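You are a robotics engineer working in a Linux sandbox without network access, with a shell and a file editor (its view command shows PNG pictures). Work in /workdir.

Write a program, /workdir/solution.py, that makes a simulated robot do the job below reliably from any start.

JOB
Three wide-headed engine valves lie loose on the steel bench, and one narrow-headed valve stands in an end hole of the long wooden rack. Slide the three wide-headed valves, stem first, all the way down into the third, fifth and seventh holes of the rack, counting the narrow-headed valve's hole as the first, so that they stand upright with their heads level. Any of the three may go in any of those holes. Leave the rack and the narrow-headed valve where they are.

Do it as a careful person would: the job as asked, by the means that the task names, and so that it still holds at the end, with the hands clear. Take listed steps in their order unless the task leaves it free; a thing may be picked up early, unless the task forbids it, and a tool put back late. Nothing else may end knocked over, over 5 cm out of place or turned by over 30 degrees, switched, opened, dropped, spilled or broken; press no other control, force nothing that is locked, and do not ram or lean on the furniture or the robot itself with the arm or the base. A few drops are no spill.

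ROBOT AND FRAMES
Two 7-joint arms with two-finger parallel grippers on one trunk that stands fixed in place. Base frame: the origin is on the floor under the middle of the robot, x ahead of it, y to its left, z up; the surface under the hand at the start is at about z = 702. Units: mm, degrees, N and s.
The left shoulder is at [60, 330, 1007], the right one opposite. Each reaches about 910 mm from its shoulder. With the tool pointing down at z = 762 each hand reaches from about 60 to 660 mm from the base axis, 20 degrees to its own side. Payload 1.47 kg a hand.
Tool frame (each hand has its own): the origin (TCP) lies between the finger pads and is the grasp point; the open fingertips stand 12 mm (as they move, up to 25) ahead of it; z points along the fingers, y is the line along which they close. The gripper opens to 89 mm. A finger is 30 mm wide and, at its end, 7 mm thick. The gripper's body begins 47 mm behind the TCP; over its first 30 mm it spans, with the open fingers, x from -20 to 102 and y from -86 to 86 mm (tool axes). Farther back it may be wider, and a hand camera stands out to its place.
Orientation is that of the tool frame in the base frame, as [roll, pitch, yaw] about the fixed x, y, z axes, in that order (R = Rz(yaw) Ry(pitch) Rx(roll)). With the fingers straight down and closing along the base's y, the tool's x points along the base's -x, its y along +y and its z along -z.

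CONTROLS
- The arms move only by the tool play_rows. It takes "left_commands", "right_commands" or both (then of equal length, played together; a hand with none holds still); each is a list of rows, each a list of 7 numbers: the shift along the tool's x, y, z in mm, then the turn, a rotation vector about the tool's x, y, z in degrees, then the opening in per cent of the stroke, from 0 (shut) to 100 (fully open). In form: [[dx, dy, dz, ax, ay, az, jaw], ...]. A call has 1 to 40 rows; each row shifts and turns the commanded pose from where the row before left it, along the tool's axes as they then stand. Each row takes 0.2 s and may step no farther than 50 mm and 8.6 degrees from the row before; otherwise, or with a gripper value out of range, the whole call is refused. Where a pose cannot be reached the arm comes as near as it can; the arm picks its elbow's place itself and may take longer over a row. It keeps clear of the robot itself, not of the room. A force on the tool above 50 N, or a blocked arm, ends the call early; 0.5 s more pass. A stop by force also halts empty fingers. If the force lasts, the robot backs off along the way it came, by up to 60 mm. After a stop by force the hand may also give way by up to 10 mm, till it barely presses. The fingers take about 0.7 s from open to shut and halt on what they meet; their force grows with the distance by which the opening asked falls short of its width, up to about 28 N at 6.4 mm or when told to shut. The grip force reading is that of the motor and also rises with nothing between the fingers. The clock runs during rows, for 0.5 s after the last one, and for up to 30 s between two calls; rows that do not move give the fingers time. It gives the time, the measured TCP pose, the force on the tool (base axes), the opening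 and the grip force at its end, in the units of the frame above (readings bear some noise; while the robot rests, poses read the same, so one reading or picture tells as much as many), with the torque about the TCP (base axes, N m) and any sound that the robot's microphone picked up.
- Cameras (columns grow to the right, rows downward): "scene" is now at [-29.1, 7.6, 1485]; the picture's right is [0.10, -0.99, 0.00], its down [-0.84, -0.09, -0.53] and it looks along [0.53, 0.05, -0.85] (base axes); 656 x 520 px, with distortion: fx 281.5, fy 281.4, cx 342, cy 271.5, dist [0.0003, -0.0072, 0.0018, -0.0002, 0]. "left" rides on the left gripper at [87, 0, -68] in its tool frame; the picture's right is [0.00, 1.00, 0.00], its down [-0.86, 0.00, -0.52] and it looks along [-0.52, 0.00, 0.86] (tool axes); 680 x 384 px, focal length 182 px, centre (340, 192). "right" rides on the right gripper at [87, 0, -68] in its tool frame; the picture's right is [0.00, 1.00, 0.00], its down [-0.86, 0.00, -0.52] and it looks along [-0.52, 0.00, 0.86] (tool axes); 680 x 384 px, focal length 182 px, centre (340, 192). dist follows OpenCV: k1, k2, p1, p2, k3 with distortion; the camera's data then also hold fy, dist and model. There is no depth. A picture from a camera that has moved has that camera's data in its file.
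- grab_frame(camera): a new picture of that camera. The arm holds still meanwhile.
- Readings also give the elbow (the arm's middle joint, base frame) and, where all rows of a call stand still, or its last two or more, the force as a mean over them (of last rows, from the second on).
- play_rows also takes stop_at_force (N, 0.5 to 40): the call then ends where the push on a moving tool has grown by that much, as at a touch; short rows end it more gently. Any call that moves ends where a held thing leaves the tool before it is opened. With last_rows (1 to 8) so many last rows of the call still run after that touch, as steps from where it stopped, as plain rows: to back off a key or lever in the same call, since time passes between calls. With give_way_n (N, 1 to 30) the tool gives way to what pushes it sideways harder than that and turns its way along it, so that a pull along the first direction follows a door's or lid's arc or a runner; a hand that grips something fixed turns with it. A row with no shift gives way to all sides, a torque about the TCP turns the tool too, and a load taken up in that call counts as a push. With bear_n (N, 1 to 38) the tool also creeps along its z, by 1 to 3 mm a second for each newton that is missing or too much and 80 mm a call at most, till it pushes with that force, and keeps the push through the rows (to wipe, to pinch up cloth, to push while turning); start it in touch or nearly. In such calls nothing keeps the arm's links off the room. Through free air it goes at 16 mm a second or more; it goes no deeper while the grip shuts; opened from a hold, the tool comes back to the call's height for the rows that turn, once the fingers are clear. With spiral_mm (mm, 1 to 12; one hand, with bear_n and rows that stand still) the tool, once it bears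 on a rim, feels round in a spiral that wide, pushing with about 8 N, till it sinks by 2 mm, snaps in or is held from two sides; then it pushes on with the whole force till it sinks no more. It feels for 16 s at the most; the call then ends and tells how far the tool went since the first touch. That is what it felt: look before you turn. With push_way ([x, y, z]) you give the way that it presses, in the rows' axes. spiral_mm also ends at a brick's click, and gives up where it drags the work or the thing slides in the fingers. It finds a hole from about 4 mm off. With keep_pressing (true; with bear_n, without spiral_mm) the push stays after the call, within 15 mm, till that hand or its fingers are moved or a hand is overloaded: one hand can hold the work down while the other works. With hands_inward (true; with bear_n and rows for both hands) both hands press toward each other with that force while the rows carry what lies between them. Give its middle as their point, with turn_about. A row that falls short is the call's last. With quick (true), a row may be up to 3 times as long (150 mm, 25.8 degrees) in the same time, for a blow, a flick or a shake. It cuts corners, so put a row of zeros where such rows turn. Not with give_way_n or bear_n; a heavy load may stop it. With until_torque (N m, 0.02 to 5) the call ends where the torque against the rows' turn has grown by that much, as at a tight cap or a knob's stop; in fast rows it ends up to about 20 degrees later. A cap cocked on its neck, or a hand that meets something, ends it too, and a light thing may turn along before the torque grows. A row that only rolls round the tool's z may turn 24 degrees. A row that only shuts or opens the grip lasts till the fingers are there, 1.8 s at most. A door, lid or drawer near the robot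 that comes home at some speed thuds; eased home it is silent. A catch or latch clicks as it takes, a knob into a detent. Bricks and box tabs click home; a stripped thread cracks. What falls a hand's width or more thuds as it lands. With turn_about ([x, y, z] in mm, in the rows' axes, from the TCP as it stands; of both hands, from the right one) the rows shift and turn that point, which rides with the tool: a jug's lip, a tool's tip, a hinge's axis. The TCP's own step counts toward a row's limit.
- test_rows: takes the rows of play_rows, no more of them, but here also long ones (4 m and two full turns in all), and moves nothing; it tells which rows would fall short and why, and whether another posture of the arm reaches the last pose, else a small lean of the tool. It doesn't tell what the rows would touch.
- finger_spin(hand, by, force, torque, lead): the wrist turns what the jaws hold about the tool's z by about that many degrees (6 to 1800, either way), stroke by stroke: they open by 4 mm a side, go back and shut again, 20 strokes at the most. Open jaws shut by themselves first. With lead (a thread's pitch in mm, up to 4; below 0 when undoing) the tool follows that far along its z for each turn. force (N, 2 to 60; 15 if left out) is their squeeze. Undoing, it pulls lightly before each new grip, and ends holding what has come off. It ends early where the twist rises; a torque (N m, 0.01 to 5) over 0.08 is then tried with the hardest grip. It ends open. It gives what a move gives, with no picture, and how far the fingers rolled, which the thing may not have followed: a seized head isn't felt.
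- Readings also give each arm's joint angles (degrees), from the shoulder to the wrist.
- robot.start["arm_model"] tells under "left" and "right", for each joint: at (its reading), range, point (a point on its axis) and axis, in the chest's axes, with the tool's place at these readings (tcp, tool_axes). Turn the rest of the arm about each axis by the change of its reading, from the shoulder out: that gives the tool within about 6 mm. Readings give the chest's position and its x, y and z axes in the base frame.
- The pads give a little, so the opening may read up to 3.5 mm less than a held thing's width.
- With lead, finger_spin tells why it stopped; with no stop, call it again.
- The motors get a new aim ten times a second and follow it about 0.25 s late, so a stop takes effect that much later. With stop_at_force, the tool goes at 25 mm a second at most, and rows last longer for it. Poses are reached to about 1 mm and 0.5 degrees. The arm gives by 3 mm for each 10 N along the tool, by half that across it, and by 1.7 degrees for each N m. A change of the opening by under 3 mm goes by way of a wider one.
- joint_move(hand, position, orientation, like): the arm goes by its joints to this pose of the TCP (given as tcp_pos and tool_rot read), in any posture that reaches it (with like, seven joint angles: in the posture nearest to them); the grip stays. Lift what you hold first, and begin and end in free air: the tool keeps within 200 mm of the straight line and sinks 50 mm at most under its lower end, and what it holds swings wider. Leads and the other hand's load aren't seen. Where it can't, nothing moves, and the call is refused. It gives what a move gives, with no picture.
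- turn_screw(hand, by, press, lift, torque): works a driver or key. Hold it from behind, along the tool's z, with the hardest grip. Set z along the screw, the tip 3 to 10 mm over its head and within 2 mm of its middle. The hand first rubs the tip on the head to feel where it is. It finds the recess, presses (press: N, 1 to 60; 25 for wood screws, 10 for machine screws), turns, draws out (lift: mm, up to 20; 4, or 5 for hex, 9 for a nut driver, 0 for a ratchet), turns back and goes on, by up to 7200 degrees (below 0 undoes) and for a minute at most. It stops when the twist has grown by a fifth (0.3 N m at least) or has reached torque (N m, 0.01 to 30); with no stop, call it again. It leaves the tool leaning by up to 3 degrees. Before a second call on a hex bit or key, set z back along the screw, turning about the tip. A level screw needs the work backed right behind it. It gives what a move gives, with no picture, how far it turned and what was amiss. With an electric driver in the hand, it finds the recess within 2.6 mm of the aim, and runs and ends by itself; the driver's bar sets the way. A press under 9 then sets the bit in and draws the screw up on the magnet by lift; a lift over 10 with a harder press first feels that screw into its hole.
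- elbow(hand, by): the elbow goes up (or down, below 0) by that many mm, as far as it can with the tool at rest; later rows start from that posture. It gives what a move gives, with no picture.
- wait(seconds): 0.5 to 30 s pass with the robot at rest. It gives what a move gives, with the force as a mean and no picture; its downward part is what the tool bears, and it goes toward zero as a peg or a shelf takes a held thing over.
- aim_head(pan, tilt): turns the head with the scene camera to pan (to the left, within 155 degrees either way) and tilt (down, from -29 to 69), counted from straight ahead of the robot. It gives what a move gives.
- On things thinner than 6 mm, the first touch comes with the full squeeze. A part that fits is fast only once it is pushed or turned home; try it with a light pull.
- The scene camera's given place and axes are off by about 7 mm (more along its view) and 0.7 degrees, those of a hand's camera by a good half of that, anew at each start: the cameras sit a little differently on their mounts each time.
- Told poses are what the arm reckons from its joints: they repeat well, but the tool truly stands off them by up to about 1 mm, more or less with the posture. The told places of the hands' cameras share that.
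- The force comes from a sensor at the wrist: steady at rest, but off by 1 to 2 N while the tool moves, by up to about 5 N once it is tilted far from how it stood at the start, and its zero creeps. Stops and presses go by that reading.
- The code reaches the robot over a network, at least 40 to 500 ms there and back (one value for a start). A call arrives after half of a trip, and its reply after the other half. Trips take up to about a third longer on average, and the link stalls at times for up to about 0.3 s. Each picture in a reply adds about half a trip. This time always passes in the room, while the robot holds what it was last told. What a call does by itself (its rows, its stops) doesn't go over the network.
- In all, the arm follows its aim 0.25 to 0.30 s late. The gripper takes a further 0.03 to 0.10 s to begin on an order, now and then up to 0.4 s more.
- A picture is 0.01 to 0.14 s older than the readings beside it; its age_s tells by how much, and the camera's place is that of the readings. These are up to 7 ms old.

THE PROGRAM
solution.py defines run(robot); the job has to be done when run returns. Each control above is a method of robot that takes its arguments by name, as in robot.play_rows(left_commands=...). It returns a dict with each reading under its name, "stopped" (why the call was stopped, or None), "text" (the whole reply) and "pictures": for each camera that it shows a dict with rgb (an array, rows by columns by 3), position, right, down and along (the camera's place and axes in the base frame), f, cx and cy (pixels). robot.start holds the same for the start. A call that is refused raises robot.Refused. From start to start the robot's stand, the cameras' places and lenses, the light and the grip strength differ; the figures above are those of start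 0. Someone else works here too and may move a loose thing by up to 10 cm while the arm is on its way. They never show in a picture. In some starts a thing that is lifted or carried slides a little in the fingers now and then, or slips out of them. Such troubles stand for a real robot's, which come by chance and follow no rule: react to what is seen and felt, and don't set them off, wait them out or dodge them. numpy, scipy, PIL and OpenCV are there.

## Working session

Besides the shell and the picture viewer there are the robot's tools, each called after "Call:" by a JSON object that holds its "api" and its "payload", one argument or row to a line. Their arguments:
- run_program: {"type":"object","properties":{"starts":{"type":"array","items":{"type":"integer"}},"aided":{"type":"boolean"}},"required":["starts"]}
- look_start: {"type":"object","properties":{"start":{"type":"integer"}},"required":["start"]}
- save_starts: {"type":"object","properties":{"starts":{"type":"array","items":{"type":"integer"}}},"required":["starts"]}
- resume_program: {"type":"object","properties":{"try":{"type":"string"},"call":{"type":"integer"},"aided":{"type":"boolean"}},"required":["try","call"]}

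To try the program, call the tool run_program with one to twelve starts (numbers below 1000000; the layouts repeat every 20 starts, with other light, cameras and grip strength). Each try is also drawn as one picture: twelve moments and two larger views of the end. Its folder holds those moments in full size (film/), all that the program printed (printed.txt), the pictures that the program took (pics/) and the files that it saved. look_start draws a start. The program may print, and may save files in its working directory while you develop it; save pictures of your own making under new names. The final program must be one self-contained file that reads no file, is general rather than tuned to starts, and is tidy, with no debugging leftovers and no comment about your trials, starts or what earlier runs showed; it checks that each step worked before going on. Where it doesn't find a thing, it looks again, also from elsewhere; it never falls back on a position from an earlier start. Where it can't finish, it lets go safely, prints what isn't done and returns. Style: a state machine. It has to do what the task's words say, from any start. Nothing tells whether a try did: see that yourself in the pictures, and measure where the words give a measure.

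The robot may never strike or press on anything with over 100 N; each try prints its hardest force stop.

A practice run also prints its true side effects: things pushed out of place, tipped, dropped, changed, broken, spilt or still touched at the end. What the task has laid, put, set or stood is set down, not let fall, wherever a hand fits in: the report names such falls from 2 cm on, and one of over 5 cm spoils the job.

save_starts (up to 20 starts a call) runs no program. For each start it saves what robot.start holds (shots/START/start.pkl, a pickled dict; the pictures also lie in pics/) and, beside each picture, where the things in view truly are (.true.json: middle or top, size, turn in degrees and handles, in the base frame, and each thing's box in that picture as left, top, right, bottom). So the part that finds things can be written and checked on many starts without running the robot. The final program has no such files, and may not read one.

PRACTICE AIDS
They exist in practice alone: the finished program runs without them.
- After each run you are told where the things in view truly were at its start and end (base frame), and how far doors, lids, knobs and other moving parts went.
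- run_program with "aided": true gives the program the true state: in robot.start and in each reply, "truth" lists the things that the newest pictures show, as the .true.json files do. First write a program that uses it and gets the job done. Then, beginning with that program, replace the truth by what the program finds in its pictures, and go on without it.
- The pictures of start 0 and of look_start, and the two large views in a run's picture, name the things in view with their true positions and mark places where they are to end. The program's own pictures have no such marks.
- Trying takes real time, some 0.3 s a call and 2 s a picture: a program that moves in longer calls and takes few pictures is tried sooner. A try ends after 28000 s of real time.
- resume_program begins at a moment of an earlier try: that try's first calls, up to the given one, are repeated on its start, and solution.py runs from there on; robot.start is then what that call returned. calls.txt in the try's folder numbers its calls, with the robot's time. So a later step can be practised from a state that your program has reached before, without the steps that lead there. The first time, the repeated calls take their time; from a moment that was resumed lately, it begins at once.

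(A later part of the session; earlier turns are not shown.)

View /tmp/a.png

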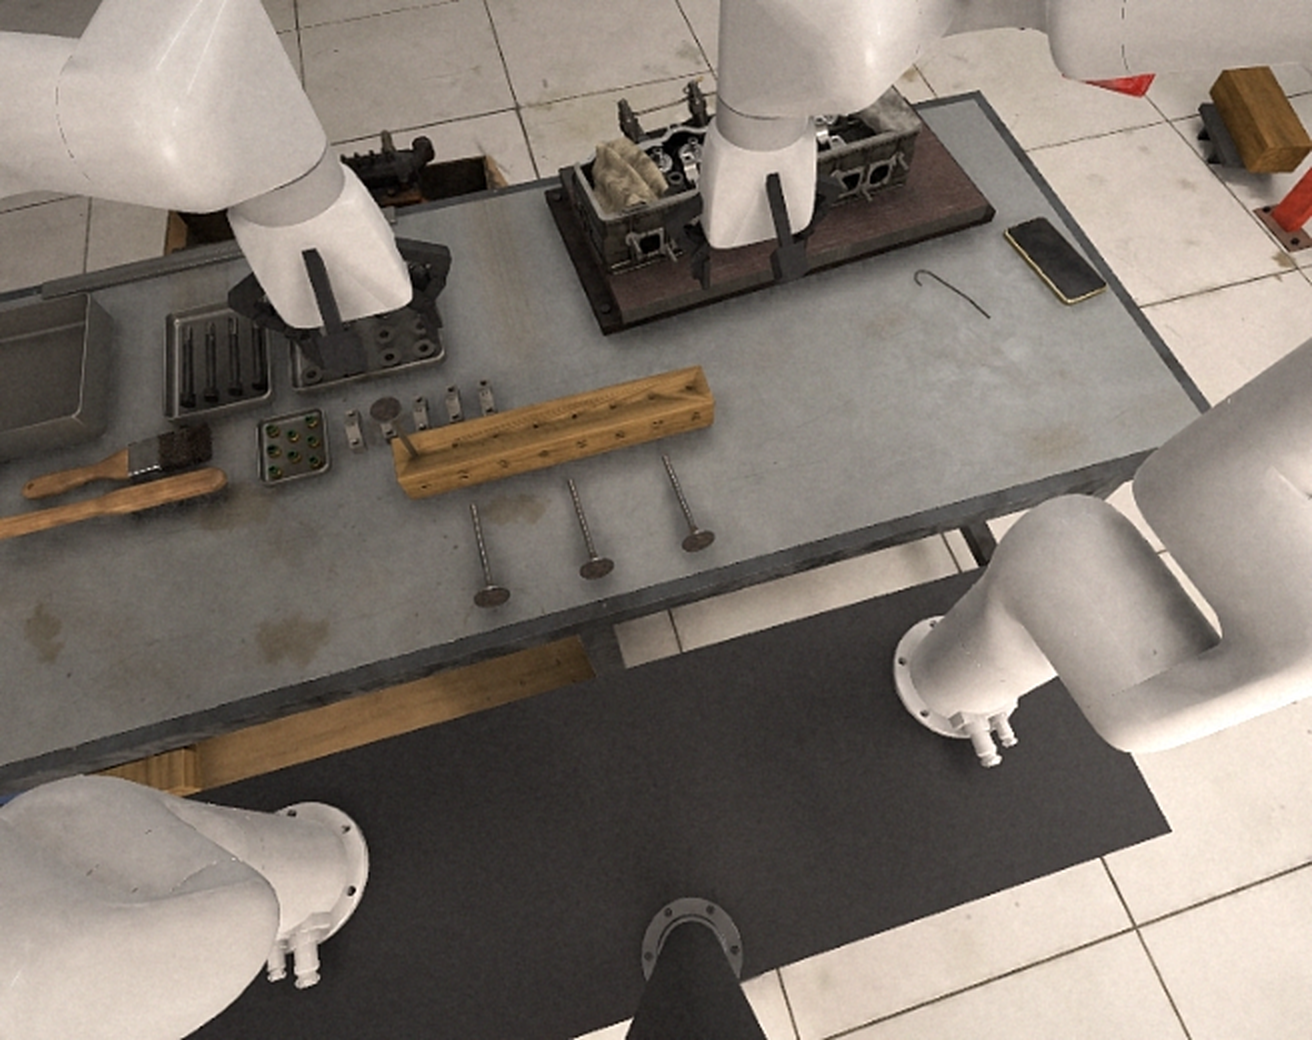

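View /tmp/b.png

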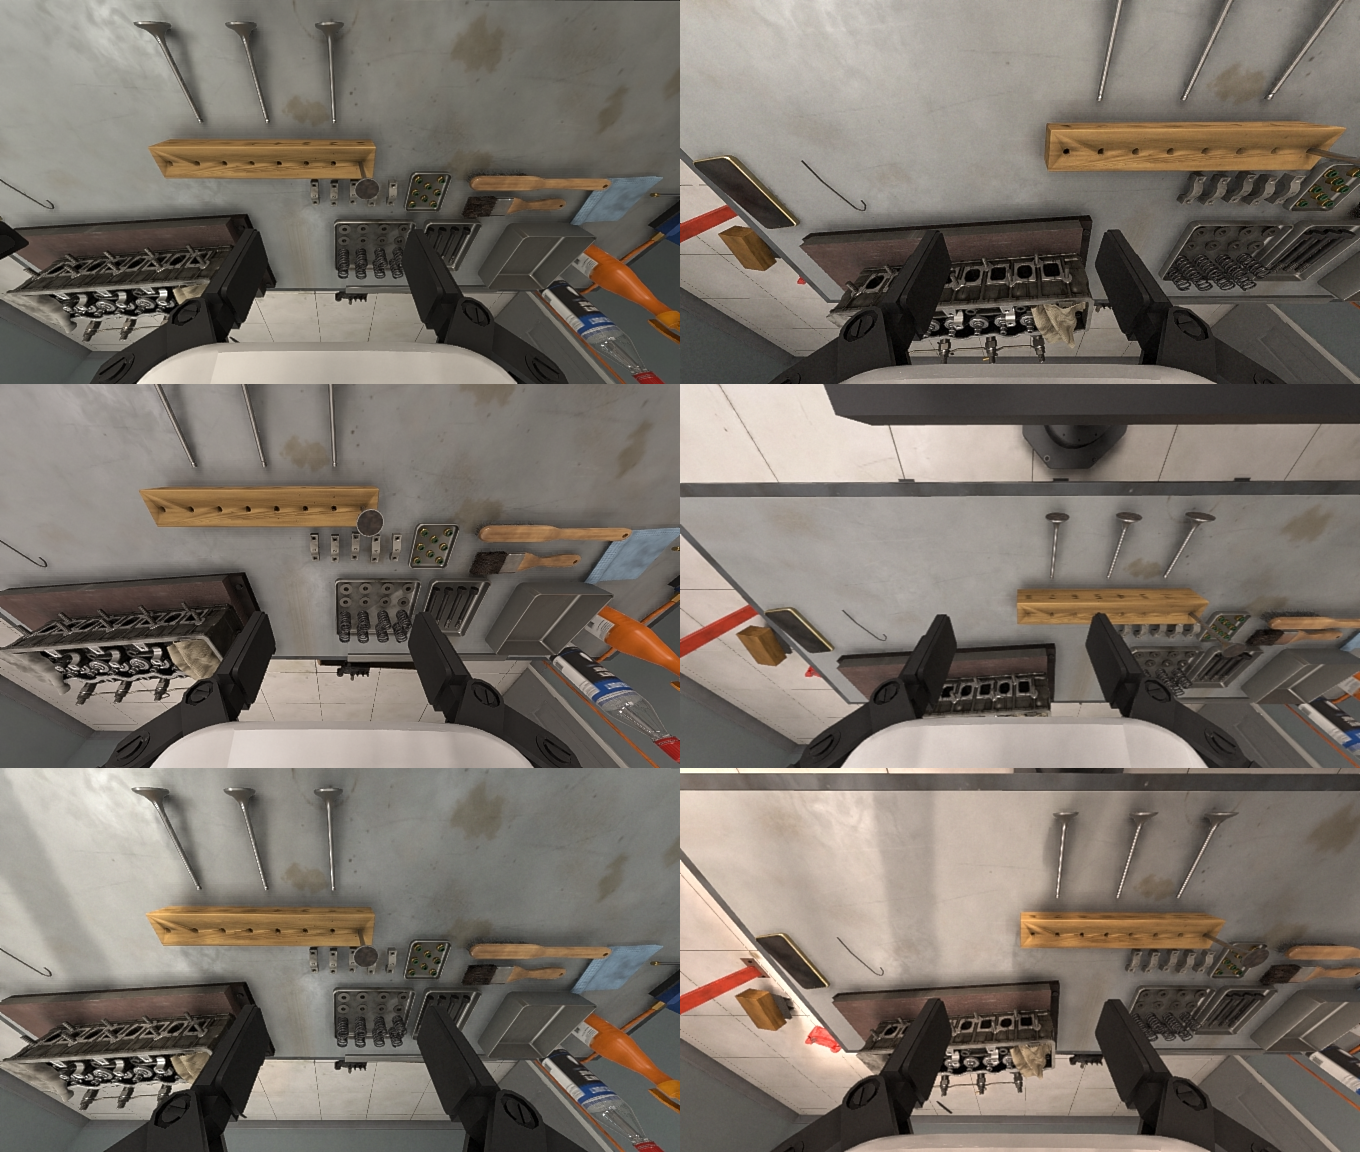

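```bash
mkdir -p /workdir/dev; cd /workdir/dev; cat > base.py <<'EOF'
import pickle
import numpy as np
import cv2
from scipy.spatial.transform import Rotation as Rot

def unit(v):
    v=np.asarray(v,float); return v/np.linalg.norm(v)
def tool_axes(heading, lean, flip=False):
    """tool z leans by `lean` toward `heading`; camera on the under side unless flip"""
    h=np.array([np.cos(np.radians(heading)),np.sin(np.radians(heading)),0]); l=np.radians(lean)
    z=h*np.sin(l)+np.array([0,0,-np.cos(l)])
    x=-h*np.cos(l)+np.array([0,0,-np.sin(l)])
    if flip: x=-x
    return np.column_stack([x,np.cross(z,x),z])
class Dev:
    def __init__(s,robot):
        s.r=robot; s.last=robot.start; s.jaw={'left':100,'right':100}; s.n=0; s.log=[]
    def pose(s,h):
        return np.array(s.last[h+'_tcp_pos'],float),Rot.from_euler('xyz',s.last[h+'_tool_rot'],degrees=True).as_matrix()
    def rows(s,h,p1,R1,step=40,turn=8):
        p0,R0=s.pose(h); p1=np.asarray(p1,float)
        rv=Rot.from_matrix(R0.T@R1).as_rotvec()
        n=int(max(1,np.ceil(np.linalg.norm(p1-p0)/step),np.ceil(np.degrees(np.linalg.norm(rv))/turn)))
        out=[]
        for i in range(n):
            R=R0@Rot.from_rotvec(rv*i/n).as_matrix()
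            out.append([*map(float,R.T@(p1-p0)/n),*map(float,np.degrees(rv)/n),s.jaw[h]])
        return out
    def play(s,h,rows,**k):
        s.last=s.r.play_rows(**{h+'_commands':rows},**k)
        return s.last
    def move(s,h,p,R,step=40,turn=8,**k):
        rows=s.rows(h,p,R,step,turn)
        for i in range(0,len(rows),40): s.play(h,rows[i:i+40],**k)
        s.report(h,p,R)
    def report(s,h,p=None,R=None):
        q,Q=s.pose(h)
        e='' if p is None else f'err {np.round(q-p,1)} {np.degrees(Rot.from_matrix(Q.T@R).magnitude()):.2f}'
        print(f"t={s.last['clock']} {h} {q} {e} J={s.last[h+'_joint angles']} F={s.last[h+'_ft_force']} open={s.last[h+'_opening']} stop={s.last['stopped']} pics={list(s.last.get('pictures',{}))}")
    def jmove(s,h,p,R,like=None):
        k={} if like is None else {'like':list(map(float,like))}
        s.last=s.r.joint_move(hand=h,position=list(map(float,p)),orientation=list(map(float,Rot.from_matrix(R).as_euler('xyz',degrees=True))),**k)
        s.report(h,p,R)
    def grip(s,h,j):
        s.jaw[h]=j; s.play(h,[[0,0,0,0,0,0,j]]); s.report(h)
    def snap(s,cam,tag=''):
        r=s.r.grab_frame(camera=cam)
        pic=r['pictures'][cam]
        s.log.append(dict(tag=tag,cam=cam,pic=pic,state={k:v for k,v in s.last.items() if k not in('pictures','arm_model')},reply={k:v for k,v in r.items() if k!='pictures'}))
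        cv2.imwrite(f'my_{s.n:02d}_{cam}_{tag}.png',pic['rgb'][...,::-1]); s.n+=1
        return pic
    def save(s):
        pickle.dump(s.log,open('log.pkl','wb'))
EOF
cat > e1.py <<'EOF'
def run(robot):
    d=Dev(robot)
    try:
        D=tool_axes(0,0)
        d.move('left',[400,330,960],D)
        print(d.last['text'])
        d.move('right',[400,-60,900],D); d.snap('right','over')
        print(d.log[-1]['reply'])
        d.move('right',[530,-100,830],D); d.snap('right','rack')
        d.move('right',[400,-53,790],D); d.snap('right','valve')
        d.move('right',[400,-100,900],D)
        R=tool_axes(0,41.5)
        d.move('right',[400,-76,850],R); d.snap('right','lean')
        # observer
        d.move('left',[380,130,860],tool_axes(-90,55)); d.snap('left','open')
        d.grip('right',9); d.snap('left','shut'); d.snap('right','shut'); d.snap('scene','shut')
        print(robot.test_rows(right_commands=[[0,0,0,0,0,180,9]]))
        print(robot.test_rows(right_commands=[[0,0,0,0,0,-180,9]])['text'])
    finally:
        d.save()
EOF
cat base.py e1.py > ../solution.py
```

```text
(no output)
```

Call:
{"api": "run_program", "payload": {
  "starts": [0],
  "aided": true
}}

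```text
start 0: the program ran to its end; ended at 17 s after 18 calls; force stops 0; side effects: none; picture: runs/002_start0/film.png
truly, at the start (base frame, mm): inlet valve middle [354.0, 67.0, 714.0], turned -64.0 degrees; rack hole 3 top [480.0, 20.0, 710.0], turned 180.0 degrees; inlet valve middle [354.0, -53.0, 714.0], turned -64.0 degrees; rack hole 5 top [480.0, -76.0, 710.0], turned 180.0 degrees; inlet valve middle [354.0, -173.0, 714.0], turned -64.0 degrees; rack hole 7 top [480.0, -172.0, 710.0], turned 180.0 degrees; exhaust valve middle [480.0, 116.0, 775.0], turned 180.0 degrees; cam bearing cap middle [565.0, 193.0, 713.0], turned -178.0 degrees; cam bearing cap middle [568.0, 151.0, 713.0], turned -179.0 degrees; valve stem seal middle [565.0, 246.0, 712.0], turned 180.0 degrees; valve stem seal middle [534.0, 246.0, 712.0], turned 180.0 degrees; valve stem seal middle [596.0, 246.0, 712.0], turned 180.0 degrees; valve stem seal middle [549.0, 270.0, 712.0], turned 180.0 degrees; cam bearing cap middle [563.0, 109.0, 713.0], turned 179.0 degrees; valve stem seal middle [581.0, 270.0, 712.0], turned 180.0 degrees; seal tray middle [565.0, 270.0, 709.0], turned 180.0 degrees
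truly, at the end (base frame, mm): inlet valve middle [354.0, 67.0, 714.0], turned -64.0 degrees; rack hole 3 top [480.0, 20.0, 710.0], turned 180.0 degrees; inlet valve middle [354.0, -53.0, 714.0], turned -64.0 degrees; rack hole 5 top [480.0, -76.0, 710.0], turned 180.0 degrees; inlet valve middle [354.0, -173.0, 714.0], turned -64.0 degrees; rack hole 7 top [480.0, -172.0, 710.0], turned 180.0 degrees; wooden valve rack middle [480.0, -52.0, 727.0], turned 180.0 degrees; exhaust valve middle [480.0, 116.0, 775.0], turned 180.0 degrees; cam bearing cap middle [565.0, 25.0, 713.0], turned 180.0 degrees; valve stem seal middle [534.0, 246.0, 712.0], turned 180.0 degrees; valve stem seal middle [534.0, 294.0, 712.0], turned 180.0 degrees; valve stem seal middle [549.0, 270.0, 712.0], turned 180.0 degrees; cam bearing cap middle [565.0, 193.0, 713.0], turned -178.0 degrees; cam bearing cap middle [567.0, 67.0, 713.0], turned 179.0 degrees; valve stem seal middle [565.0, 246.0, 712.0], turned 180.0 degrees; cam bearing cap middle [568.0, 151.0, 713.0], turned -179.0 degrees
truly, parts that move: second valve guide slides from 0 (shut) to 1 (open) mm: 0 at the start, 0 to 0 on the way, 0 at the end
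, -90.1, 31.2, -57.2] F=[-0.1, 0.2, -0.1] open=8.8 stop=None pics=[]
{'stopped': None, 'text': 'every row is in reach', 'every row is in reach': '', 'truth': [{'name': 'inlet valve', 'centre': [354.0, 67.0, 714.0], 'size': [40.0, 40.0, 131.0], 'yaw': -64.0, 'tilt': 83, 'foot_top_z': [682.0, 746.0]}, {'name': 'rack hole 3', 'top': [480.0, 20.0, 710.0], 'size': [11.0, 11.0], 'yaw': 180.0}, {'name': 'inlet valve', 'centre': [354.0, -53.0, 714.0], 'size': [40.0, 40.0, 131.0], 'yaw': -64.0, 'tilt': 83, 'foot_top_z': [682.0, 746.0]}, {'name': 'rack hole 5', 'top': [480.0, -76.0, 710.0], 'size': [11.0, 11.0], 'yaw': 180.0}, {'name': 'inlet valve', 'centre': [354.0, -173.0, 714.0], 'size': [40.0, 40.0, 131.0], 'yaw': -64.0, 'tilt': 83, 'foot_top_z': [682.0, 746.0]}, {'name': 'rack hole 7', 'top': [480.0, -172.0, 710.0], 'size': [11.0, 11.0], 'yaw': 180.0}, {'name': 'wooden valve rack', 'centre': [480.0, -52.0, 727.0], 'size': [60.0, 385.0, 50.0], 'yaw': 180.0, 'tilt': 0, 'foot_top_z': [702.0, 752.0]}, {'name': 'exhaust valve', 'centre': [480.0, 116.0, 775.0], 'size': [34.0, 34.0, 131.0], 'yaw': 180.0, 'tilt': 0, 'foot_top_z': [710.0, 841.0]}, {'name': 'cam bearing cap', 'centre': [565.0, 25.0, 713.0], 'size': [58.0, 16.0, 22.0], 'yaw': 180.0, 'tilt': 0, 'foot_top_z': [702.0, 724.0]}, {'name': 'valve stem seal', 'centre': [534.0, 246.0, 712.0], 'size': [17.0, 15.0, 12.0], 'yaw': 180.0, 'tilt': 0, 'foot_top_z': [706.0, 717.0]}, {'name': 'valve stem seal', 'centre': [534.0, 294.0, 712.0], 'size': [17.0, 15.0, 12.0], 'yaw': 180.0, 'tilt': 0, 'foot_top_z': [706.0, 717.0]}, {'name': 'valve stem seal', 'centre': [549.0, 270.0, 712.0], 'size': [17.0, 15.0, 12.0], 'yaw': 180.0, 'tilt': 0, 'foot_top_z': [706.0, 717.0]}, {'name': 'cam bearing cap', 'centre': [565.0, 193.0, 713.0], 'size':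 [58.0, 16.0, 22.0], 'yaw': -178.0, 'tilt': 0, 'foot_top_z': [702.0, 724.0]}, {'name': 'cam bearing cap', 'centre': [567.0, 67.0, 713.0], 'size': [58.0, 16.0, 22.0], 'yaw': 179.0, 'tilt': 0, 'foot_top_z': [702.0, 724.0]}, {'name': 'valve stem seal', 'centre': [565.0, 246.0, 712.0], 'size': [17.0, 15.0, 12.0], 'yaw': 180.0, 'tilt': 0, 'foot_top_z': [706.0, 717.0]}, {'name': 'cam bearing cap', 'centre': [568.0, 151.0, 713.0], 'size': [58.0, 16.0, 22.0], 'yaw': -179.0, 'tilt': 0, 'foot_top_z': [702.0, 724.0]}], 'pictures': {}}
right hand would fall short: row 1 (row 1: joint 7 at its end (1 is at the shoulder); short by 2.0 mm and 60.0 degrees; another posture of the arm reaches the last pose)
```

```bash
cd /workdir/runs/002_start0; ls . pics; cut -c1-400 printed.txt; cat calls.txt | cut -c1-200 | head -5
cat > /workdir/dev/mont.py <<'EOF'
import sys
from PIL import Image
out=sys.argv[1]; cols=int(sys.argv[2]); sc=float(sys.argv[3]); fs=sys.argv[4:]
ims=[Image.open(f).convert('RGB') for f in fs]
ims=[i.resize((int(i.width*sc),int(i.height*sc)),Image.LANCZOS) for i in ims]
w=max(i.width for i in ims); h=max(i.height for i in ims)
W=Image.new('RGB',(w*cols,h*((len(ims)+cols-1)//cols)))
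for k,i in enumerate(ims): W.paste(i,((k%cols)*w,(k//cols)*h))
W.save(out)
EOF
python3 /workdir/dev/mont.py /tmp/a.png 2 1 my_0[0-6]*.png
```

```text
.:
calls.txt
film
film.png
log.pkl
my_00_right_over.png
my_01_right_rack.png
my_02_right_valve.png
my_03_right_lean.png
my_04_left_open.png
my_05_left_shut.png
my_06_right_shut.png
my_07_scene_shut.png
pics
printed.txt
solution.py

pics:
000_left.json
000_left.png
000_right.json
000_right.png
000_scene.json
000_scene.png
003_right.json
003_right.png
006_right.json
006_right.png
008_right.json
008_right.png
012_right.json
012_right.png
014_left.json
014_left.png
016_left.json
016_left.png
017_right.json
017_right.png
018_scene.json
018_scene.png
t=1.9 left [399.9 329.9 960. ] err [-0.1 -0.1  0. ] 0.32 J=[72.2, -53.7, -56.6, 139.0, -43.1, 80.9, -141.6] F=[-0.1, -0.1, -0.1] open=88.8 stop=None pics=[]
clock: 1.9
left_tcp_pos: [399.9, 329.9, 960.0]
left_tool_rot: [180.0, 0.3, 179.9]
left_ft_force: [-0.1, -0.1, -0.1]
left_moment: [0.0, 0.0, 0.0]
left_opening: 88.8
left_finger_force: 0.0
left_joint angles: [72.2, -53.7, -56.6, 139.0, -43.1, 80.9, -141.6]
left_elbow: [35.0, 552.0, 1204.2]
right_tcp_pos: [531.9, -316.9, 1014.9]
right_tool_rot: [-180.0, 0.0, 179.9]
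right_ft_force: [0.1, -0.1, -0.1]
right_moment: [0.01, 0.02, 0.0]
right_opening: 88.8
right_finger_force: 0.1
right_joint angles: [-83.6, 26.2, 98.3, 108.9, -26.7, 76.7, -157.6]
right_elbow: [125.1, -445.9, 1272.9]
left joints allow a turn about the tool's z of: [50.0, -360.0]
chest position: [-0.1, -0.1, 1007.0]
chest axes: [[1.0, 0.0001, 0.0], [-0.0001, 1.0, 0.0], [0.0, 0.0, 1.0]]
head pan, tilt: [6.0, 57.9]
t=4.2 right [399.9 -61.  899.4] err [-0.1 -1.  -0.6] 0.28 J=[-65.2, 7.5, 104.8, 130.7, -9.4, 51.7, -134.2] F=[0.0, -0.4, 0.1] open=88.8 stop=None pics=[]
{'stopped': None, 'text': 'taken', 'taken': '', 'truth': [{'name': 'inlet valve', 'centre': [354.0, 67.0, 714.0], 'size': [40.0, 40.0, 131.0], 'yaw': -64.0, 'tilt': 83, 'foot_top_z': [682.0, 746.0]}, {'name': 'rack hole 3', 'top': [480.0, 20.0, 710.0], 'size': [11.0, 11.0], 'yaw': 180.0}, {'name': 'inlet valve', 'centre': [354.0, -53.0, 714.0], 'size': [40.0, 40.0, 131.0], 'yaw': -64.0, 'tilt': 83
t=6.1 right [530.7 -98.6 829.8] err [ 0.7  1.4 -0.2] 0.25 J=[-107.4, -30.6, 129.0, 113.3, 31.0, 50.5, -175.1] F=[-0.2, -0.2, 0.1] open=88.8 stop=None pics=[]
t=7.9 right [398.9 -53.5 790.2] err [-1.1 -0.5  0.2] 0.10 J=[-85.3, -20.8, 125.4, 134.3, 29.1, 36.9, -162.0] F=[0.1, -0.1, 0.0] open=88.8 stop=None pics=[]
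t=9.4 right [401.1 -99.9 900.4] err [1.1 0.1 0.4] 0.14 J=[-76.6, 16.0, 112.8, 134.7, -18.4, 53.2, -131.8] F=[0.2, -0.7, 0.0] open=88.8 stop=None pics=[]
t=11.3 right [400.1 -75.8 850.1] err [0.1 0.2 0.1] 0.25 J=[-94.8, 6.8, 138.2, 151.2, -90.3, 31.2, -57.0] F=[-0.2, 0.0, 0.0] open=88.8 stop=None pics=[]
t=14.0 left [387.9 202.9 897.5] err [ 7.9 72.9 37.5] 37.93 J=[82.2, -115.8, -78.3, 157.1, -81.1, 82.4, -175.5] F=[-0.7, -1.1, -0.7] open=88.8 stop=None pics=[]
t=15.7 right [400.  -76.1 850.1]  J=[-94.7, 6.8, 138.2, 151.2, -90.1, 31.2, -57.2] F=[-0.1, 0.2, -0.1] open=8.8 stop=None pics=[]
{'stopped': None, 'text': 'every row is in reach', 'every row is in reach': '', 'truth': [{'name': 'inlet valve', 'centre': [354.0, 67.0, 714.0], 'size': [40.0, 40.0, 131.0], 'yaw': -64.0, 'tilt': 83, 'foot_top_z': [682.0, 746.0]}, {'name': 'rack hole 3', 'top': [480.0, 20.0, 710.0], 'size': [11.0, 11.0], 'yaw': 180.0}, {'name': 'inlet valve', 'centre': [354.0, -53.0, 714.0], 'size': [40.0, 40.0, 
right hand would fall short: row 1 (row 1: joint 7 at its end (1 is at the shoulder); short by 2.0 mm and 60.0 degrees; another posture of the arm reaches the last pose)
1 1.9 s play_rows
2 4.2 s play_rows
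3 4.3 s grab_frame
4 6.1 s play_rows
5 6.2 s grab_frame
```

View /tmp/a.png

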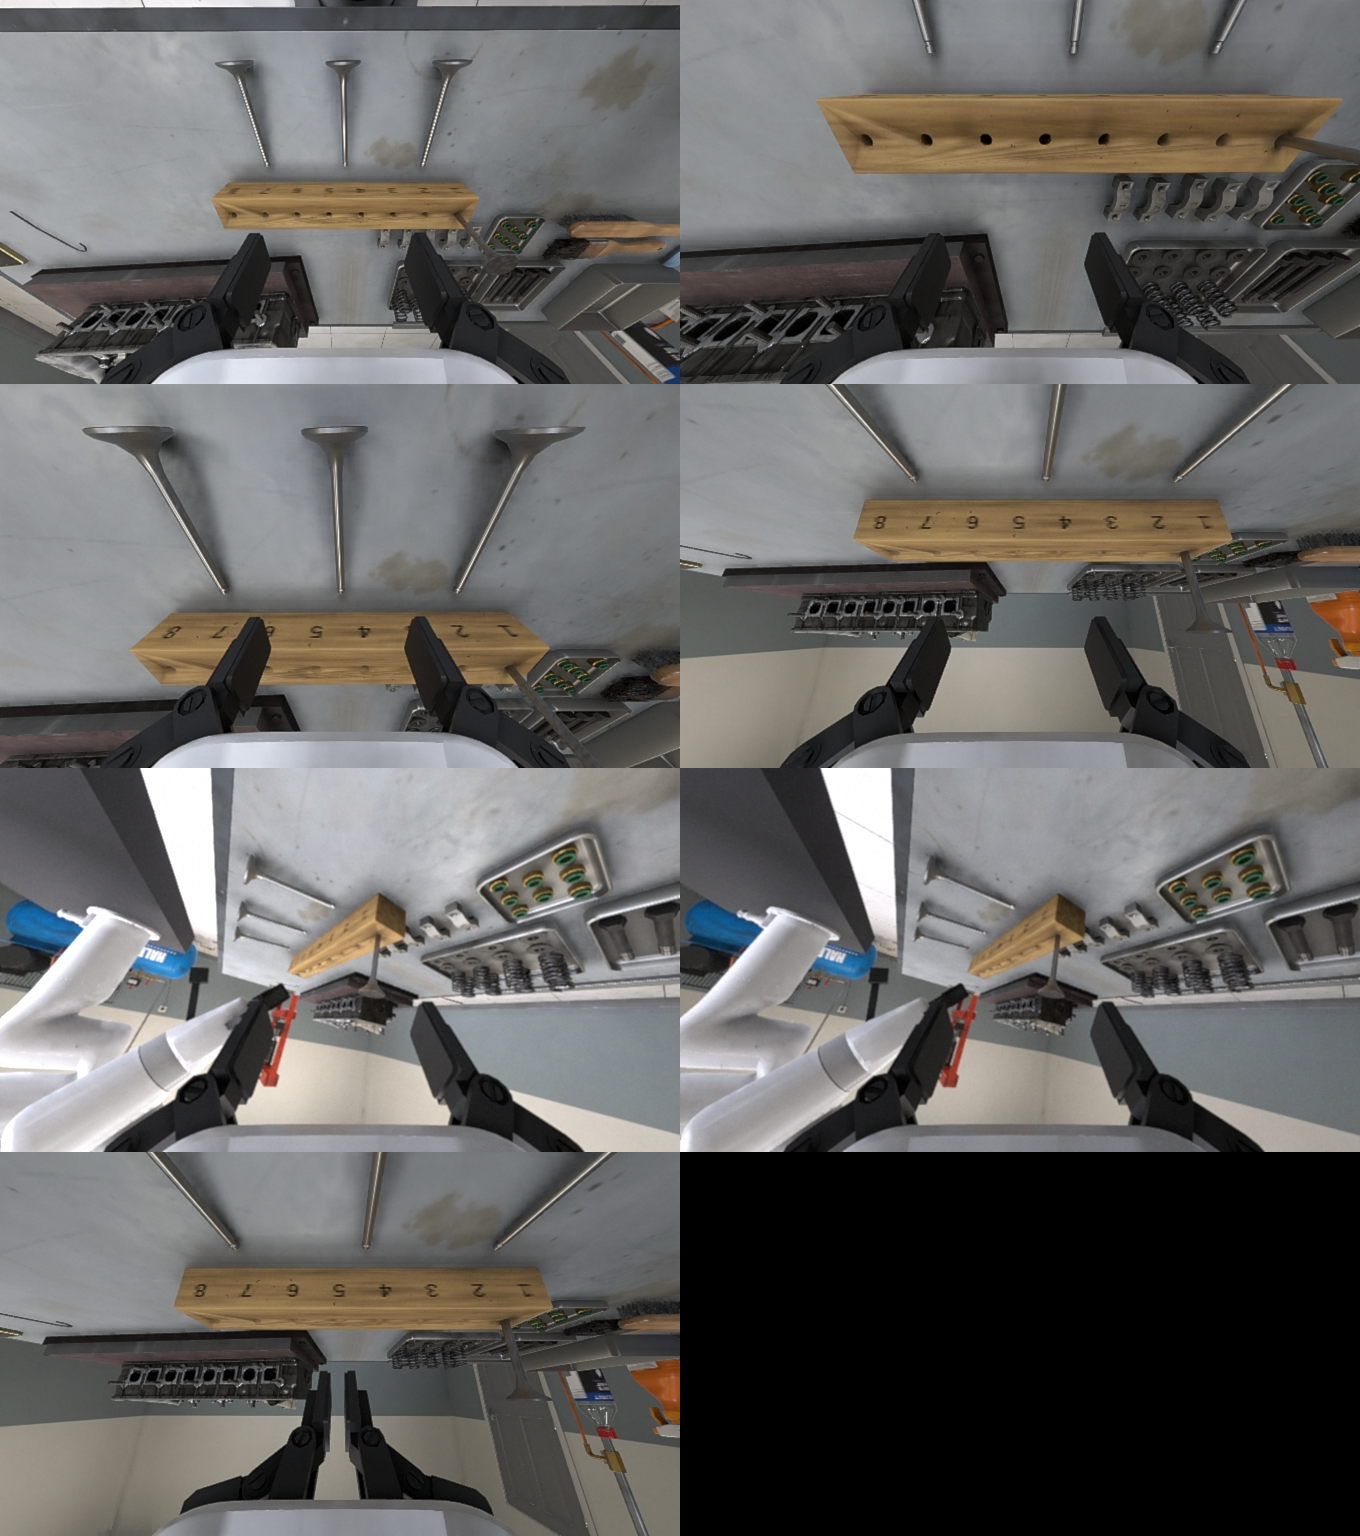

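```bash
cd /workdir/dev; cat > kin.py <<'EOF'
class Kin:
    def __init__(s,model,chest_pos,chest_axes):
        C=np.array(chest_axes,float).T; c=np.array(chest_pos,float)
        s.at=np.array(model['at'],float); s.lim=np.array(model['range'],float)
        s.pt=np.array(model['point'],float)@C.T+c
        s.ax=np.array([unit(C@a) for a in model['axis']])
        s.tcp=C@np.array(model['tcp'],float)+c
        s.R=Rot.from_matrix(C@np.array(model['tool_axes'],float).T).as_matrix()
    def fk(s,q):
        R=np.eye(3); t=np.zeros(3); P=[];A=[]
        turns=Rot.from_rotvec(s.ax*np.radians(np.asarray(q)-s.at)[:,None]).as_matrix()
        for i in range(7):
            P.append(R@s.pt[i]+t); A.append(R@s.ax[i])
            t=t+R@(s.pt[i]-turns[i]@s.pt[i]); R=R@turns[i]
        return R@s.tcp+t,R@s.R,np.array(P),np.array(A)
    def ik(s,p,R,q,iters=60):
        q=np.array(q,float); mid=s.lim.mean(1); half=(s.lim[:,1]-s.lim[:,0])/2
        for it in range(iters):
            t,Q,P,A=s.fk(q)
            e=np.r_[(p-t)/300,Rot.from_matrix(R@Q.T).as_rotvec()]
            J=np.vstack([np.cross(A,t-P).T/300,A.T])
            Ji=J.T@np.linalg.inv(J@J.T+1e-4*np.eye(6))
            u=(q-mid)/half
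            null=(np.eye(7)-Ji@J)@(-0.5*u**5)*(it<iters-8)
            dq=np.degrees(Ji@e+null); dq*=min(1,25/max(1e-9,abs(dq).max()))
            q=np.clip(q+dq,s.lim[:,0],s.lim[:,1])
        return q,np.linalg.norm(e)
    def margin(s,q): return min((q-s.lim[:,0]).min(),(s.lim[:,1]-q).min())
EOF
cat > t_kin.py <<'EOF'
exec(open('base.py').read()); exec(open('kin.py').read())
np.set_printoptions(precision=0,suppress=True,linewidth=150)
st=pickle.load(open('../shots/0/start.pkl','rb'))
K={h:Kin(st['arm_model'][h],st['chest position'],st['chest axes']) for h in('left','right')}
for e in pickle.load(open('../runs/002_start0/log.pkl','rb'))[:5]:
    for h in K:
        t,R,P,A=K[h].fk(e['state'][h+'_joint angles']); print(h,np.round(t-e['state'][h+'_tcp_pos'],1).tolist(),end=' ')
    print()
for s in range(20):
    d=pickle.load(open(f'../shots/{s}/start.pkl','rb')); print(s,np.array(d['left_joint angles']),np.array(d['right_joint angles']))
rng=np.random.default_rng(0)
def sols(h,p,R,n=25):
    k=K[h]; out=[]
    for i in range(n):
        q,e=k.ik(np.array(p,float),R,rng.uniform(k.lim[:,0],k.lim[:,1]))
        if e<1e-3 and not any(abs(q-o).max()<15 for o in out): out.append(q)
    return sorted(out,key=lambda q:-k.margin(q))
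for h in ['right']:
  for p in [(340,-173,732),(340,-53,732),(340,117,732),(390,167,732)]:
    print('grasp',h,p)
    for q in sols(h,p,tool_axes(0,41,True))[:4]: print('   ',q,round(K[h].margin(q)),K[h].fk(q)[2][3])
  for p in [(480,-172,800),(480,20,800),(530,120,800)]:
    print('ins',h,p)
    for q in sols(h,p,tool_axes(0,41))[:4]: print('   ',q,round(K[h].margin(q)),K[h].fk(q)[2][3])
EOF
python3 t_kin.py
```

```text
left [-0.3, -0.3, -0.0] right [0.0, -0.3, 0.0] 
left [-0.2, -0.4, 0.1] right [-0.5, -0.1, -0.1] 
left [-0.4, -0.2, -0.0] right [-0.1, -0.7, -0.3] 
left [-0.2, -0.4, -0.1] right [-0.0, -0.3, -0.0] 
left [-0.3, -0.6, -0.2] right [-0.5, 0.6, -0.1] 
0 [ 126.  -37.  -94.  106.  -38.   75. -137.] [ -84.   26.   98.  109.  -27.   77. -158.]
1 [  86.  -32.  -61.  119.  -28.   79. -146.] [  13.    2.   13.  116.   -0.   62. -154.]
2 [  73.  -23.  -44.  125.  -17.   73. -143.] [ -68.   30.   81.  110.  -32.   68. -156.]
3 [  12.    9.   15.  112.   -3.   60. -152.] [-65. -38.  55. 127.  31.  79. 156.]
4 [  84.  -33.  -62.  122.  -30.   77. -146.] [ -56.   40.   89.  101.  -40.   81. -140.]
5 [  82.  -35.  -49.  125.  -26.   80. -137.] [ -80.   34.   95.  122.  -38.   67. -147.]
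6 [   5.    8.   26.  103.   -4.   70. -148.] [  56.  -48.  -30.  152.  -22.   74. -138.]
7 [ 104.  -33.  -75.  118.  -33.   75. -139.] [ -62.   34.   90.  106.  -35.   76. -143.]
8 [  43.   -7.  -15.  122.   -2.   65. -150.] [  97.  -28.  -76.  127.  -30.   64. -143.]
9 [  11.    5.   11.  117.   -1.   58. -157.] [  82.  -18.  -66.  121.  -18.   67. -156.]
10 [  99.  -23.  -75.  119.  -24.   69. -146.] [  82.  -28.  -50.  124.  -21.   76. -139.]
11 [ -11.   18.   27.  101.   -9.   63. -161.] [  95.  -34.  -65.  120.  -31.   78. -138.]
12 [ 109.  -51.  -83.  103.  -51.   87. -147.] [ -52.   42.   78.  102.  -43.   74. -143.]
13 [  82.  -34.  -49.  125.  -25.   80. -137.] [ -42.   36.   68.   93.  -34.   75. -149.]
14 [  46.   -9.  -18.  122.   -3.   66. -150.] [  66.  -23.  -38.  126.  -15.   73. -146.]
15 [  -3.    8.   22.  116.   -3.   57. -160.] [  66.  -15.  -37.  119.   -9.   73. -147.]
16 [  82.  -34.  -49.  125.  -25.   80. -137.] [ 104.  -51.  -74.  123.  -49.   80. -131.]
17 [  10.   -0.    4.  118.    0.   62. -166.] [ -48.   33.   70.   98.  -33.   72. -150.]
18 [  83.  -29.  -50.  123.  -22.   78. -138.] [ -54.   33.   72.  102.  -33.   70. -152.]
19 [  51.  -16.  -24.  121.   -7.   73. -150.] [ 104.  -25.  -75.  117.  -25.   72. -141.]
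grasp right (340, -173, 732)
    [-30. -73. 125. 160. 137.  24. -26.] 21 [-169. -148. 1062.]
    [ 119.   34.  -66.  155. -155.   12. -141.] 20 [  12. -147. 1237.]
    [ -60.  -35.  114.  155. -156.   12. -140.] 19 [   9. -146. 1235.]
    [ -55.   51.   76.  169. -136.   72.  132.] 12 [ 237. -495. 1180.]
grasp right (340, -53, 732)
    [132.  56. -49. 141. 116.  -2. -20.] 40 [ -86. -108. 1141.]
    [-36. -69. 123. 145. 105.  13.   0.] 36 [-145. -129. 1086.]
    [ 93.  37. -14. 147.  75. -33.   8.] 34 [  61. -114. 1211.]
    [ 123.   50.  -63.  134. -144.   -6. -139.] 31 [ -32. -104. 1177.]
grasp right (340, 117, 732)
    [116.  47. -50. 126. -30.  12. 108.] 55 [  -8.  -98. 1181.]
    [-51. -61. 124. 126.  28.  12.  65.] 51 [ -76.  -92. 1123.]
    [ 76.  54.   6.  97. 109. -49. -42.] 46 [ 118.  -70. 1139.]
    [-45. -71. 119. 123.  54.  19.  47.] 45 [-110.  -95. 1076.]
grasp right (390, 167, 732)
    [ 99.  49. -38. 110. -37.  19. 109.] 66 [  55.  -81. 1170.]
    [116.  63. -53. 112.  18.  15.  69.] 55 [ -23.  -64. 1111.]
    [-64. -63. 127. 112.  19.  16.  68.] 48 [ -25.  -64. 1110.]
    [-59. -71. 122. 110.  40.  20.  54.] 45 [ -50.  -62. 1077.]
ins right (480, -172, 800)
    [110.  47. -69. 141. 132.  12. 109.] 40 [  27.  -99. 1192.]
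    [  52.   10.  -31.  142. -131.   13.  -29.] 39 [ 139. -273. 1288.]
    [-68. -51. 110. 143. 129.  15. 114.] 38 [  15.  -91. 1179.]
    [ 135.  -17. -115.  146. -122.   29.  -50.] 35 [ 169. -372. 1281.]
ins right (480, 20, 800)
    [ 45.  22.   0. 125. -88.  27. -56.] 56 [ 172. -220. 1260.]
    [ 16.  25.  31. 125. -94.  38. -56.] 56 [ 210. -258. 1254.]
    [  0.  31.  49. 126. -99.  47. -57.] 55 [ 241. -290. 1240.]
    [ 71.  39. -12. 110. 111. -31. 124.] 51 [ 141. -122. 1204.]
ins right (530, 120, 800)
    [ 74.  40. -29. 105. -48.  19. -82.] 76 [ 148. -123. 1201.]
    [ 82.  44. -39. 107. -33.  15. -92.] 74 [ 124. -105. 1191.]
    [ 51.  61.  17.  66. 111. -52. 101.] 43 [ 223. -102. 1107.]
    [ -89.  -49.  133.  108.  -10.   12. -108.] 42 [  96.  -86. 1173.]
```

```bash
cd /workdir/dev; cat > t_kin2.py <<'EOF'
exec(open('base.py').read()); exec(open('kin.py').read())
np.set_printoptions(precision=0,suppress=True,linewidth=150)
st=pickle.load(open('../shots/0/start.pkl','rb'))
K={h:Kin(st['arm_model'][h],st['chest position'],st['chest axes']) for h in('left','right')}
rng=np.random.default_rng(0)
def sols(h,p,R,n=40):
    k=K[h]; out=[]
    for i in range(n):
        q,e=k.ik(np.array(p,float),R,rng.uniform(k.lim[:,0],k.lim[:,1]))
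        if e<1e-3 and not any(abs(q-o).max()<25 for o in out): out.append(q)
    return sorted(out,key=lambda q:-k.fk(q)[2][3][2])
def show(t,h,p,R):
    print(t,h,p)
    for q in sols(h,p,R)[:4]: print('   ',q,round(K[h].margin(q)),K[h].fk(q)[2][3])
show('obs','left',(480,170,900),tool_axes(-90,45))
show('obs','right',(480,-320,900),tool_axes(90,45))
show('gr','left',(340,-173,732),tool_axes(0,41,True))
show('gr','left',(340,-53,732),tool_axes(0,41,True))
show('gr','right',(340,67,732),tool_axes(0,41,True))
show('ins','left',(480,-172,800),tool_axes(0,41))
EOF
python3 t_kin2.py
```

```text
obs left (480, 170, 900)
    [ -5.   2.   8. 134.  56.  58.  55.] 47 [ 124.  329. 1298.]
    [ 37.   3. -35. 133.  58.  59.  54.] 48 [ 124.  319. 1298.]
    [ 63.   5. -62. 133.  60.  61.  53.] 48 [ 124.  306. 1297.]
    [ 99. -24. -92. 137.  32.  42.  71.] 44 [ 130.  440. 1275.]
obs right (480, -320, 900)
    [-74.  11.  57. 128.  37.  66.  52.] 53 [ 126. -400. 1289.]
    [ 39.  13. -61. 126.  53.  79.  40.] 55 [ 161. -308. 1286.]
    [ 85. -30. -98. 130.  17.  57.  68.] 51 [  98. -488. 1257.]
    [ 55.  40. -86. 124.  69. 101.  30.] 57 [ 212. -207. 1231.]
gr left (340, -173, 732)
    [-144.  -49. -138.  108.  -92.   64.  134.] 31 [ 237.  156. 1171.]
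    [  28.   56.   54.  109. -100.   74.  133.] 42 [ 271.  172. 1144.]
    [123.  62. -54. 115.  14.  18.  76.] 52 [ -52.   78. 1119.]
    [-56. -64. 125. 114.  21.  19.  71.] 50 [ -61.   78. 1109.]
gr left (340, -53, 732)
    [-54. -49. 122. 140. -17.   2.  99.] 41 [ -44.  108. 1177.]
    [ 78.  45.   3. 117.  99. -43. -26.] 52 [ 109.   90. 1177.]
    [126.  50. -58. 140. -11.   1.  94.] 41 [ -48.  108. 1173.]
    [-74. -51. 150. 112. 133. -26. -50.] 25 [  16.   76. 1156.]
gr right (340, 67, 732)
    [-148.  -33. -145.  129.  -95.   52.  143.] 27 [ 209. -201. 1230.]
    [-53. -52. 124. 138.   2.   3.  84.] 43 [ -55. -104. 1163.]
    [-76. -52. 152. 108. 136. -28. -54.] 23 [  22.  -72. 1150.]
    [-129.  -54. -146.  114.   86.  -64.  -28.] 29 [ 203. -108. 1144.]
ins left (480, -172, 800)
    [ 85.  43. -33. 102. -36.  23. -85.] 75 [ 111.  100. 1190.]
    [-151.  -45. -143.   98.  -87.   55.  -65.] 24 [ 253.  187. 1183.]
    [ 27.  47.  40.  98. -89.  57. -65.] 71 [ 260.  192. 1179.]
    [ -78.  -55.  128.  104.    6.   19. -114.] 47 [  47.   68. 1148.]
```

```bash
cd /workdir/dev; cat > e2.py <<'EOF'
def truth(d,name='inlet valve'):
    return [(t['centre'],t['tilt'],t['yaw']) for t in d.log[-1]['reply']['truth'] if t['name']==name]
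def run(robot):
    d=Dev(robot)
    try:
        th=robot.start['truth']
        c=np.array(sorted([t['centre'] for t in th if t['name']=='inlet valve'],key=lambda c:c[1])[1])
        hole=np.array([t['top'] for t in th if t['name']=='rack hole 5'][0])
        d.jmove('right',[hole[0],hole[1]-330,960],tool_axes(90,45),like=[10,5,-20,128,50,70,45])
        Rg=tool_axes(0,41,True)
        d.jmove('left',[c[0]-10,c[1],900],Rg,like=[20,20,30,125,-95,55,135])
        d.snap('left','high')
        # touch the bench with shut fingers
        d.jaw['left']=9
        d.move('left',[c[0]-20,c[1]+60,745],Rg)
        d.move('left',[c[0]-20,c[1]+60,715],Rg,step=3,stop_at_force=4)
        print(d.last['text'][:200])
        d.snap('right','touch')
        d.jaw['left']=35
        d.move('left',[c[0]-20,c[1]+60,790],Rg)
        d.move('left',[c[0]-25,c[1],790],Rg); d.snap('left','pre')
        s=np.array([np.sin(np.radians(83)),0,-np.cos(np.radians(83))])
        g=c+s*(50-65.5)
        p=g-Rg@np.array([-5.5,0,17.6])
        print('grip tcp',p)
        d.move('left',p+[0,0,15],Rg)
        d.move('left',p,Rg,step=3,stop_at_force=4); d.snap('left','at')
        d.grip('left',0); d.snap('left','grip'); print(truth(d), d.last['left_finger_force'])
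        d.move('left',p+[0,0,110],Rg); d.snap('left','lift'); print(truth(d))
        d.play('left',[[0,0,0,0,0,-22.5,0]]*8); d.report('left')
        Ri=tool_axes(0,42)
        tip=np.array([-5.5,0,17.6])+81*Rg.T@s
        print('tip',tip,Ri@Rg.T@s)
        d.move('left',hole+[0,0,70]-Ri@tip,Ri); d.snap('left','above'); print(truth(d))
        d.move('right',[hole[0],hole[1]-170,880],tool_axes(90,45)); d.snap('right','obs'); d.snap('scene','obs')
        d.move('left',hole+[0,0,48]-Ri@tip,Ri); d.snap('left','near');d.snap('right','near'); print(truth(d))
        d.move('left',hole+[0,0,-3]-Ri@tip,Ri,step=4,stop_at_force=5); d.snap('left','in');d.snap('right','in'); print(truth(d))
        d.grip('left',35)
        q,_=d.pose('left')
        d.move('left',q+[-70,0,0],Ri); d.snap('left','out'); print(truth(d))
    finally:
        d.save()
EOF
cat base.py e2.py > ../solution.py
```

```text
(no output)
```

Call:
{"api": "run_program", "payload": {
  "starts": [0],
  "aided": true
}}

```text
start 0: the program ran to its end; ended at 35 s after 31 calls; force stops 0; side effects: none; picture: runs/003_start0/film.png
truly, at the start (base frame, mm): inlet valve middle [354.0, 67.0, 714.0], turned -64.0 degrees; rack hole 3 top [480.0, 20.0, 710.0], turned 180.0 degrees; inlet valve middle [354.0, -53.0, 714.0], turned -64.0 degrees; rack hole 5 top [480.0, -76.0, 710.0], turned 180.0 degrees; inlet valve middle [354.0, -173.0, 714.0], turned -64.0 degrees; rack hole 7 top [480.0, -172.0, 710.0], turned 180.0 degrees; exhaust valve middle [480.0, 116.0, 775.0], turned 180.0 degrees; cam bearing cap middle [565.0, 193.0, 713.0], turned -178.0 degrees; cam bearing cap middle [568.0, 151.0, 713.0], turned -179.0 degrees; valve stem seal middle [565.0, 246.0, 712.0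], turned 180.0 degrees; valve stem seal middle [534.0, 246.0, 712.0], turned 180.0 degrees; valve stem seal middle [596.0, 246.0, 712.0], turned 180.0 degrees; valve stem seal middle [549.0, 270.0, 712.0], turned 180.0 degrees; cam bearing cap middle [563.0, 109.0, 713.0], turned 179.0 degrees; valve stem seal middle [581.0, 270.0, 712.0], turned 180.0 degrees; seal tray middle [565.0, 270.0, 709.0], turned 180.0 degrees
truly, at the end (base frame, mm): inlet valve middle [354.0, 67.0, 714.0], turned -64.0 degrees; rack hole 3 top [480.0, 20.0, 710.0], turned 180.0 degrees; inlet valve middle [408.0, 2.0, 714.0], turned -148.0 degrees; rack hole 5 top [480.0, -76.0, 710.0], turned 180.0 degrees; inlet valve middle [354.0, -173.0, 714.0], turned -64.0 degrees; rack hole 7 top [480.0, -172.0, 710.0], turned 180.0 degrees; wooden valve rack middle [480.0, -52.0, 727.0], turned 180.0 degrees; exhaust valve middle [480.0, 116.0, 775.0], turned 180.0 degrees; cream rag middle [752.0, -221.0, 838.0], its own corners [[763.0, -170.0, 820.0], [694.0, -195.0, 843.0], [739.0, -261.0, 815.0], [801.0, -225.0, 834.0]], 53% lying open; cam bearing cap middle [565.0, 25.0, 713.0], turned 180.0 degrees; cam bearing cap middle [567.0, 67.0, 713.0], turned 179.0 degrees; cam bearing cap middle [563.0, 109.0, 713.0], turned 179.0 degrees; cam bearing cap middle [568.0, 151.0, 713.0], turned -179.0 degrees; cylinder head middle [804.0, -385.0, 806.0], turned -174.0 degrees; cam bearing cap middle [565.0, 193.0, 713.0], turned -178.0 degrees; spring retainer middle [670.0, 92.0, 710.0], turned 180.0 degrees
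truly, parts that move: fourth valve guide slides from 0 (shut) to 1 (open) mm: 0 at the start, 0 to 0 on the way, 0 at the end; fifth valve guide slides from 0 (shut) to 1 (open) mm: 0 at the start, 0 to 0 on the way, 0 at the end; third valve guide slides from 0 (shut) to 1 (open) mm: 0 at the start, 0 to 0 on the way, 0 at the end; sixth valve guide slides from 0 (shut) to 1 (open) mm: 0 at the start, 0 to 0 on the way, 0 at the end; second valve guide slides from 0 (shut) to 1 (open) mm: 0 at the start, 0 to 0 on the way, 0 at the end
7, 135.5] F=[-1.0, -0.3, -0.6] open=30.8 stop=None pics=[]
grip tcp [331.21979843 -53.         732.78018809]
t=18.4 left [331.5 -53.6 748.3] err [ 0.3 -0.6  0.5] 0.33 J=[57.6, 23.1, 8.0, 133.4, -86.8, 39.4, 143.0] F=[-1.0, -0.9, -0.3] open=30.8 stop=None pics=[]
t=20.2 left [331.4 -53.  733.1] err [0.2 0.  0.3] 0.30 J=[57.9, 25.8, 7.8, 132.3, -88.6, 39.8, 145.0] F=[-1.1, -0.9, -0.6] open=30.8 stop=None pics=[]
t=21.7 left [331.3 -53.1 733.1]  J=[57.9, 25.8, 7.8, 132.3, -88.7, 39.6, 145.0] F=[-1.0, -0.3, -0.5] open=7.6 stop=None pics=[]
[([354.0, 67.0, 714.0], 83, -64.0), ([354.0, -53.0, 714.0], 83, -69.0), ([354.0, -173.0, 714.0], 83, -64.0)] 28.3
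t=23.2 left [330.9 -52.  842.2] err [-0.3  1.  -0.6] 0.25 J=[55.3, 7.2, 11.1, 137.4, -70.6, 41.0, 124.3] F=[-0.8, -0.6, -1.0] open=7.6 stop=None pics=[]
[([354.0, 67.0, 714.0], 83, -64.0), ([354.0, -53.0, 823.0], 83, -69.0), ([354.0, -173.0, 714.0], 83, -64.0)]
t=26.9 left [331.1 -53.1 843.2]  J=[149.7, 48.6, -78.4, 142.9, 23.7, 17.1, 174.9] F=[-0.8, -1.0, -1.3] open=7.6 stop=None pics=[]
tip [48.69957912  0.         77.79473086] [ 4.00220562e-17  0.00000000e+00 -1.00000000e+00]
t=27.7 left [331.3 -52.8 843.1] err [-132.8   23.2  -27.3] 63.61 J=[149.7, 48.5, -78.4, 142.9, 23.7, 17.0, 174.8] F=[-1.0, -0.8, -1.2] open=7.6 stop=None pics=[]
[([354.0, 67.0, 714.0], 83, -64.0), ([349.0, -49.0, 819.0], 41, 121.0), ([354.0, -173.0, 714.0], 83, -64.0)]
t=29.6 right [ 479.5 -245.6  880.1] err [-0.5  0.4  0.1] 0.20 J=[3.8, 5.9, -12.5, 132.2, 52.7, 63.9, 47.4] F=[-0.1, 0.1, 0.1] open=88.8 stop=None pics=[]
t=30.8 left [331.3 -52.7 843.1] err [-132.8   23.3   -5.3] 63.61 J=[149.7, 48.5, -78.4, 142.9, 23.7, 17.0, 174.7] F=[-1.2, -0.9, -1.3] open=7.6 stop=None pics=[]
[([354.0, 67.0, 714.0], 83, -64.0), ([349.0, -49.0, 820.0], 41, 121.0), ([354.0, -173.0, 714.0], 83, -64.0)]
t=32.1 left [331.3 -52.7 843.1] err [-132.8   23.3   45.7] 63.61 J=[149.7, 48.5, -78.4, 142.9, 23.7, 17.0, 174.7] F=[-1.1, -0.9, -1.3] open=7.6 stop=None pics=[]
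[([354.0, 67.0, 714.0], 83, -64.0), ([349.0, -49.0, 820.0], 41, 121.0), ([354.0, -173.0, 714.0], 83, -64.0)]
t=33.5 left [331.3 -52.6 843.1]  J=[149.7, 48.3, -78.4, 143.2, 23.9, 16.4, 174.8] F=[-1.0, -1.0, -0.6] open=31.6 stop=None pics=[]
t=34.4 left [331.3 -52.6 843.1] err [70.  0.  0.] 63.22 J=[149.7, 48.4, -78.4, 143.2, 23.9, 16.4, 174.8] F=[-1.0, -1.0, -0.6] open=31.6 stop=None pics=[]
[([354.0, 67.0, 714.0], 83, -64.0), ([408.0, 2.0, 714.0], 83, -148.0), ([354.0, -173.0, 714.0], 83, -64.0)]
```

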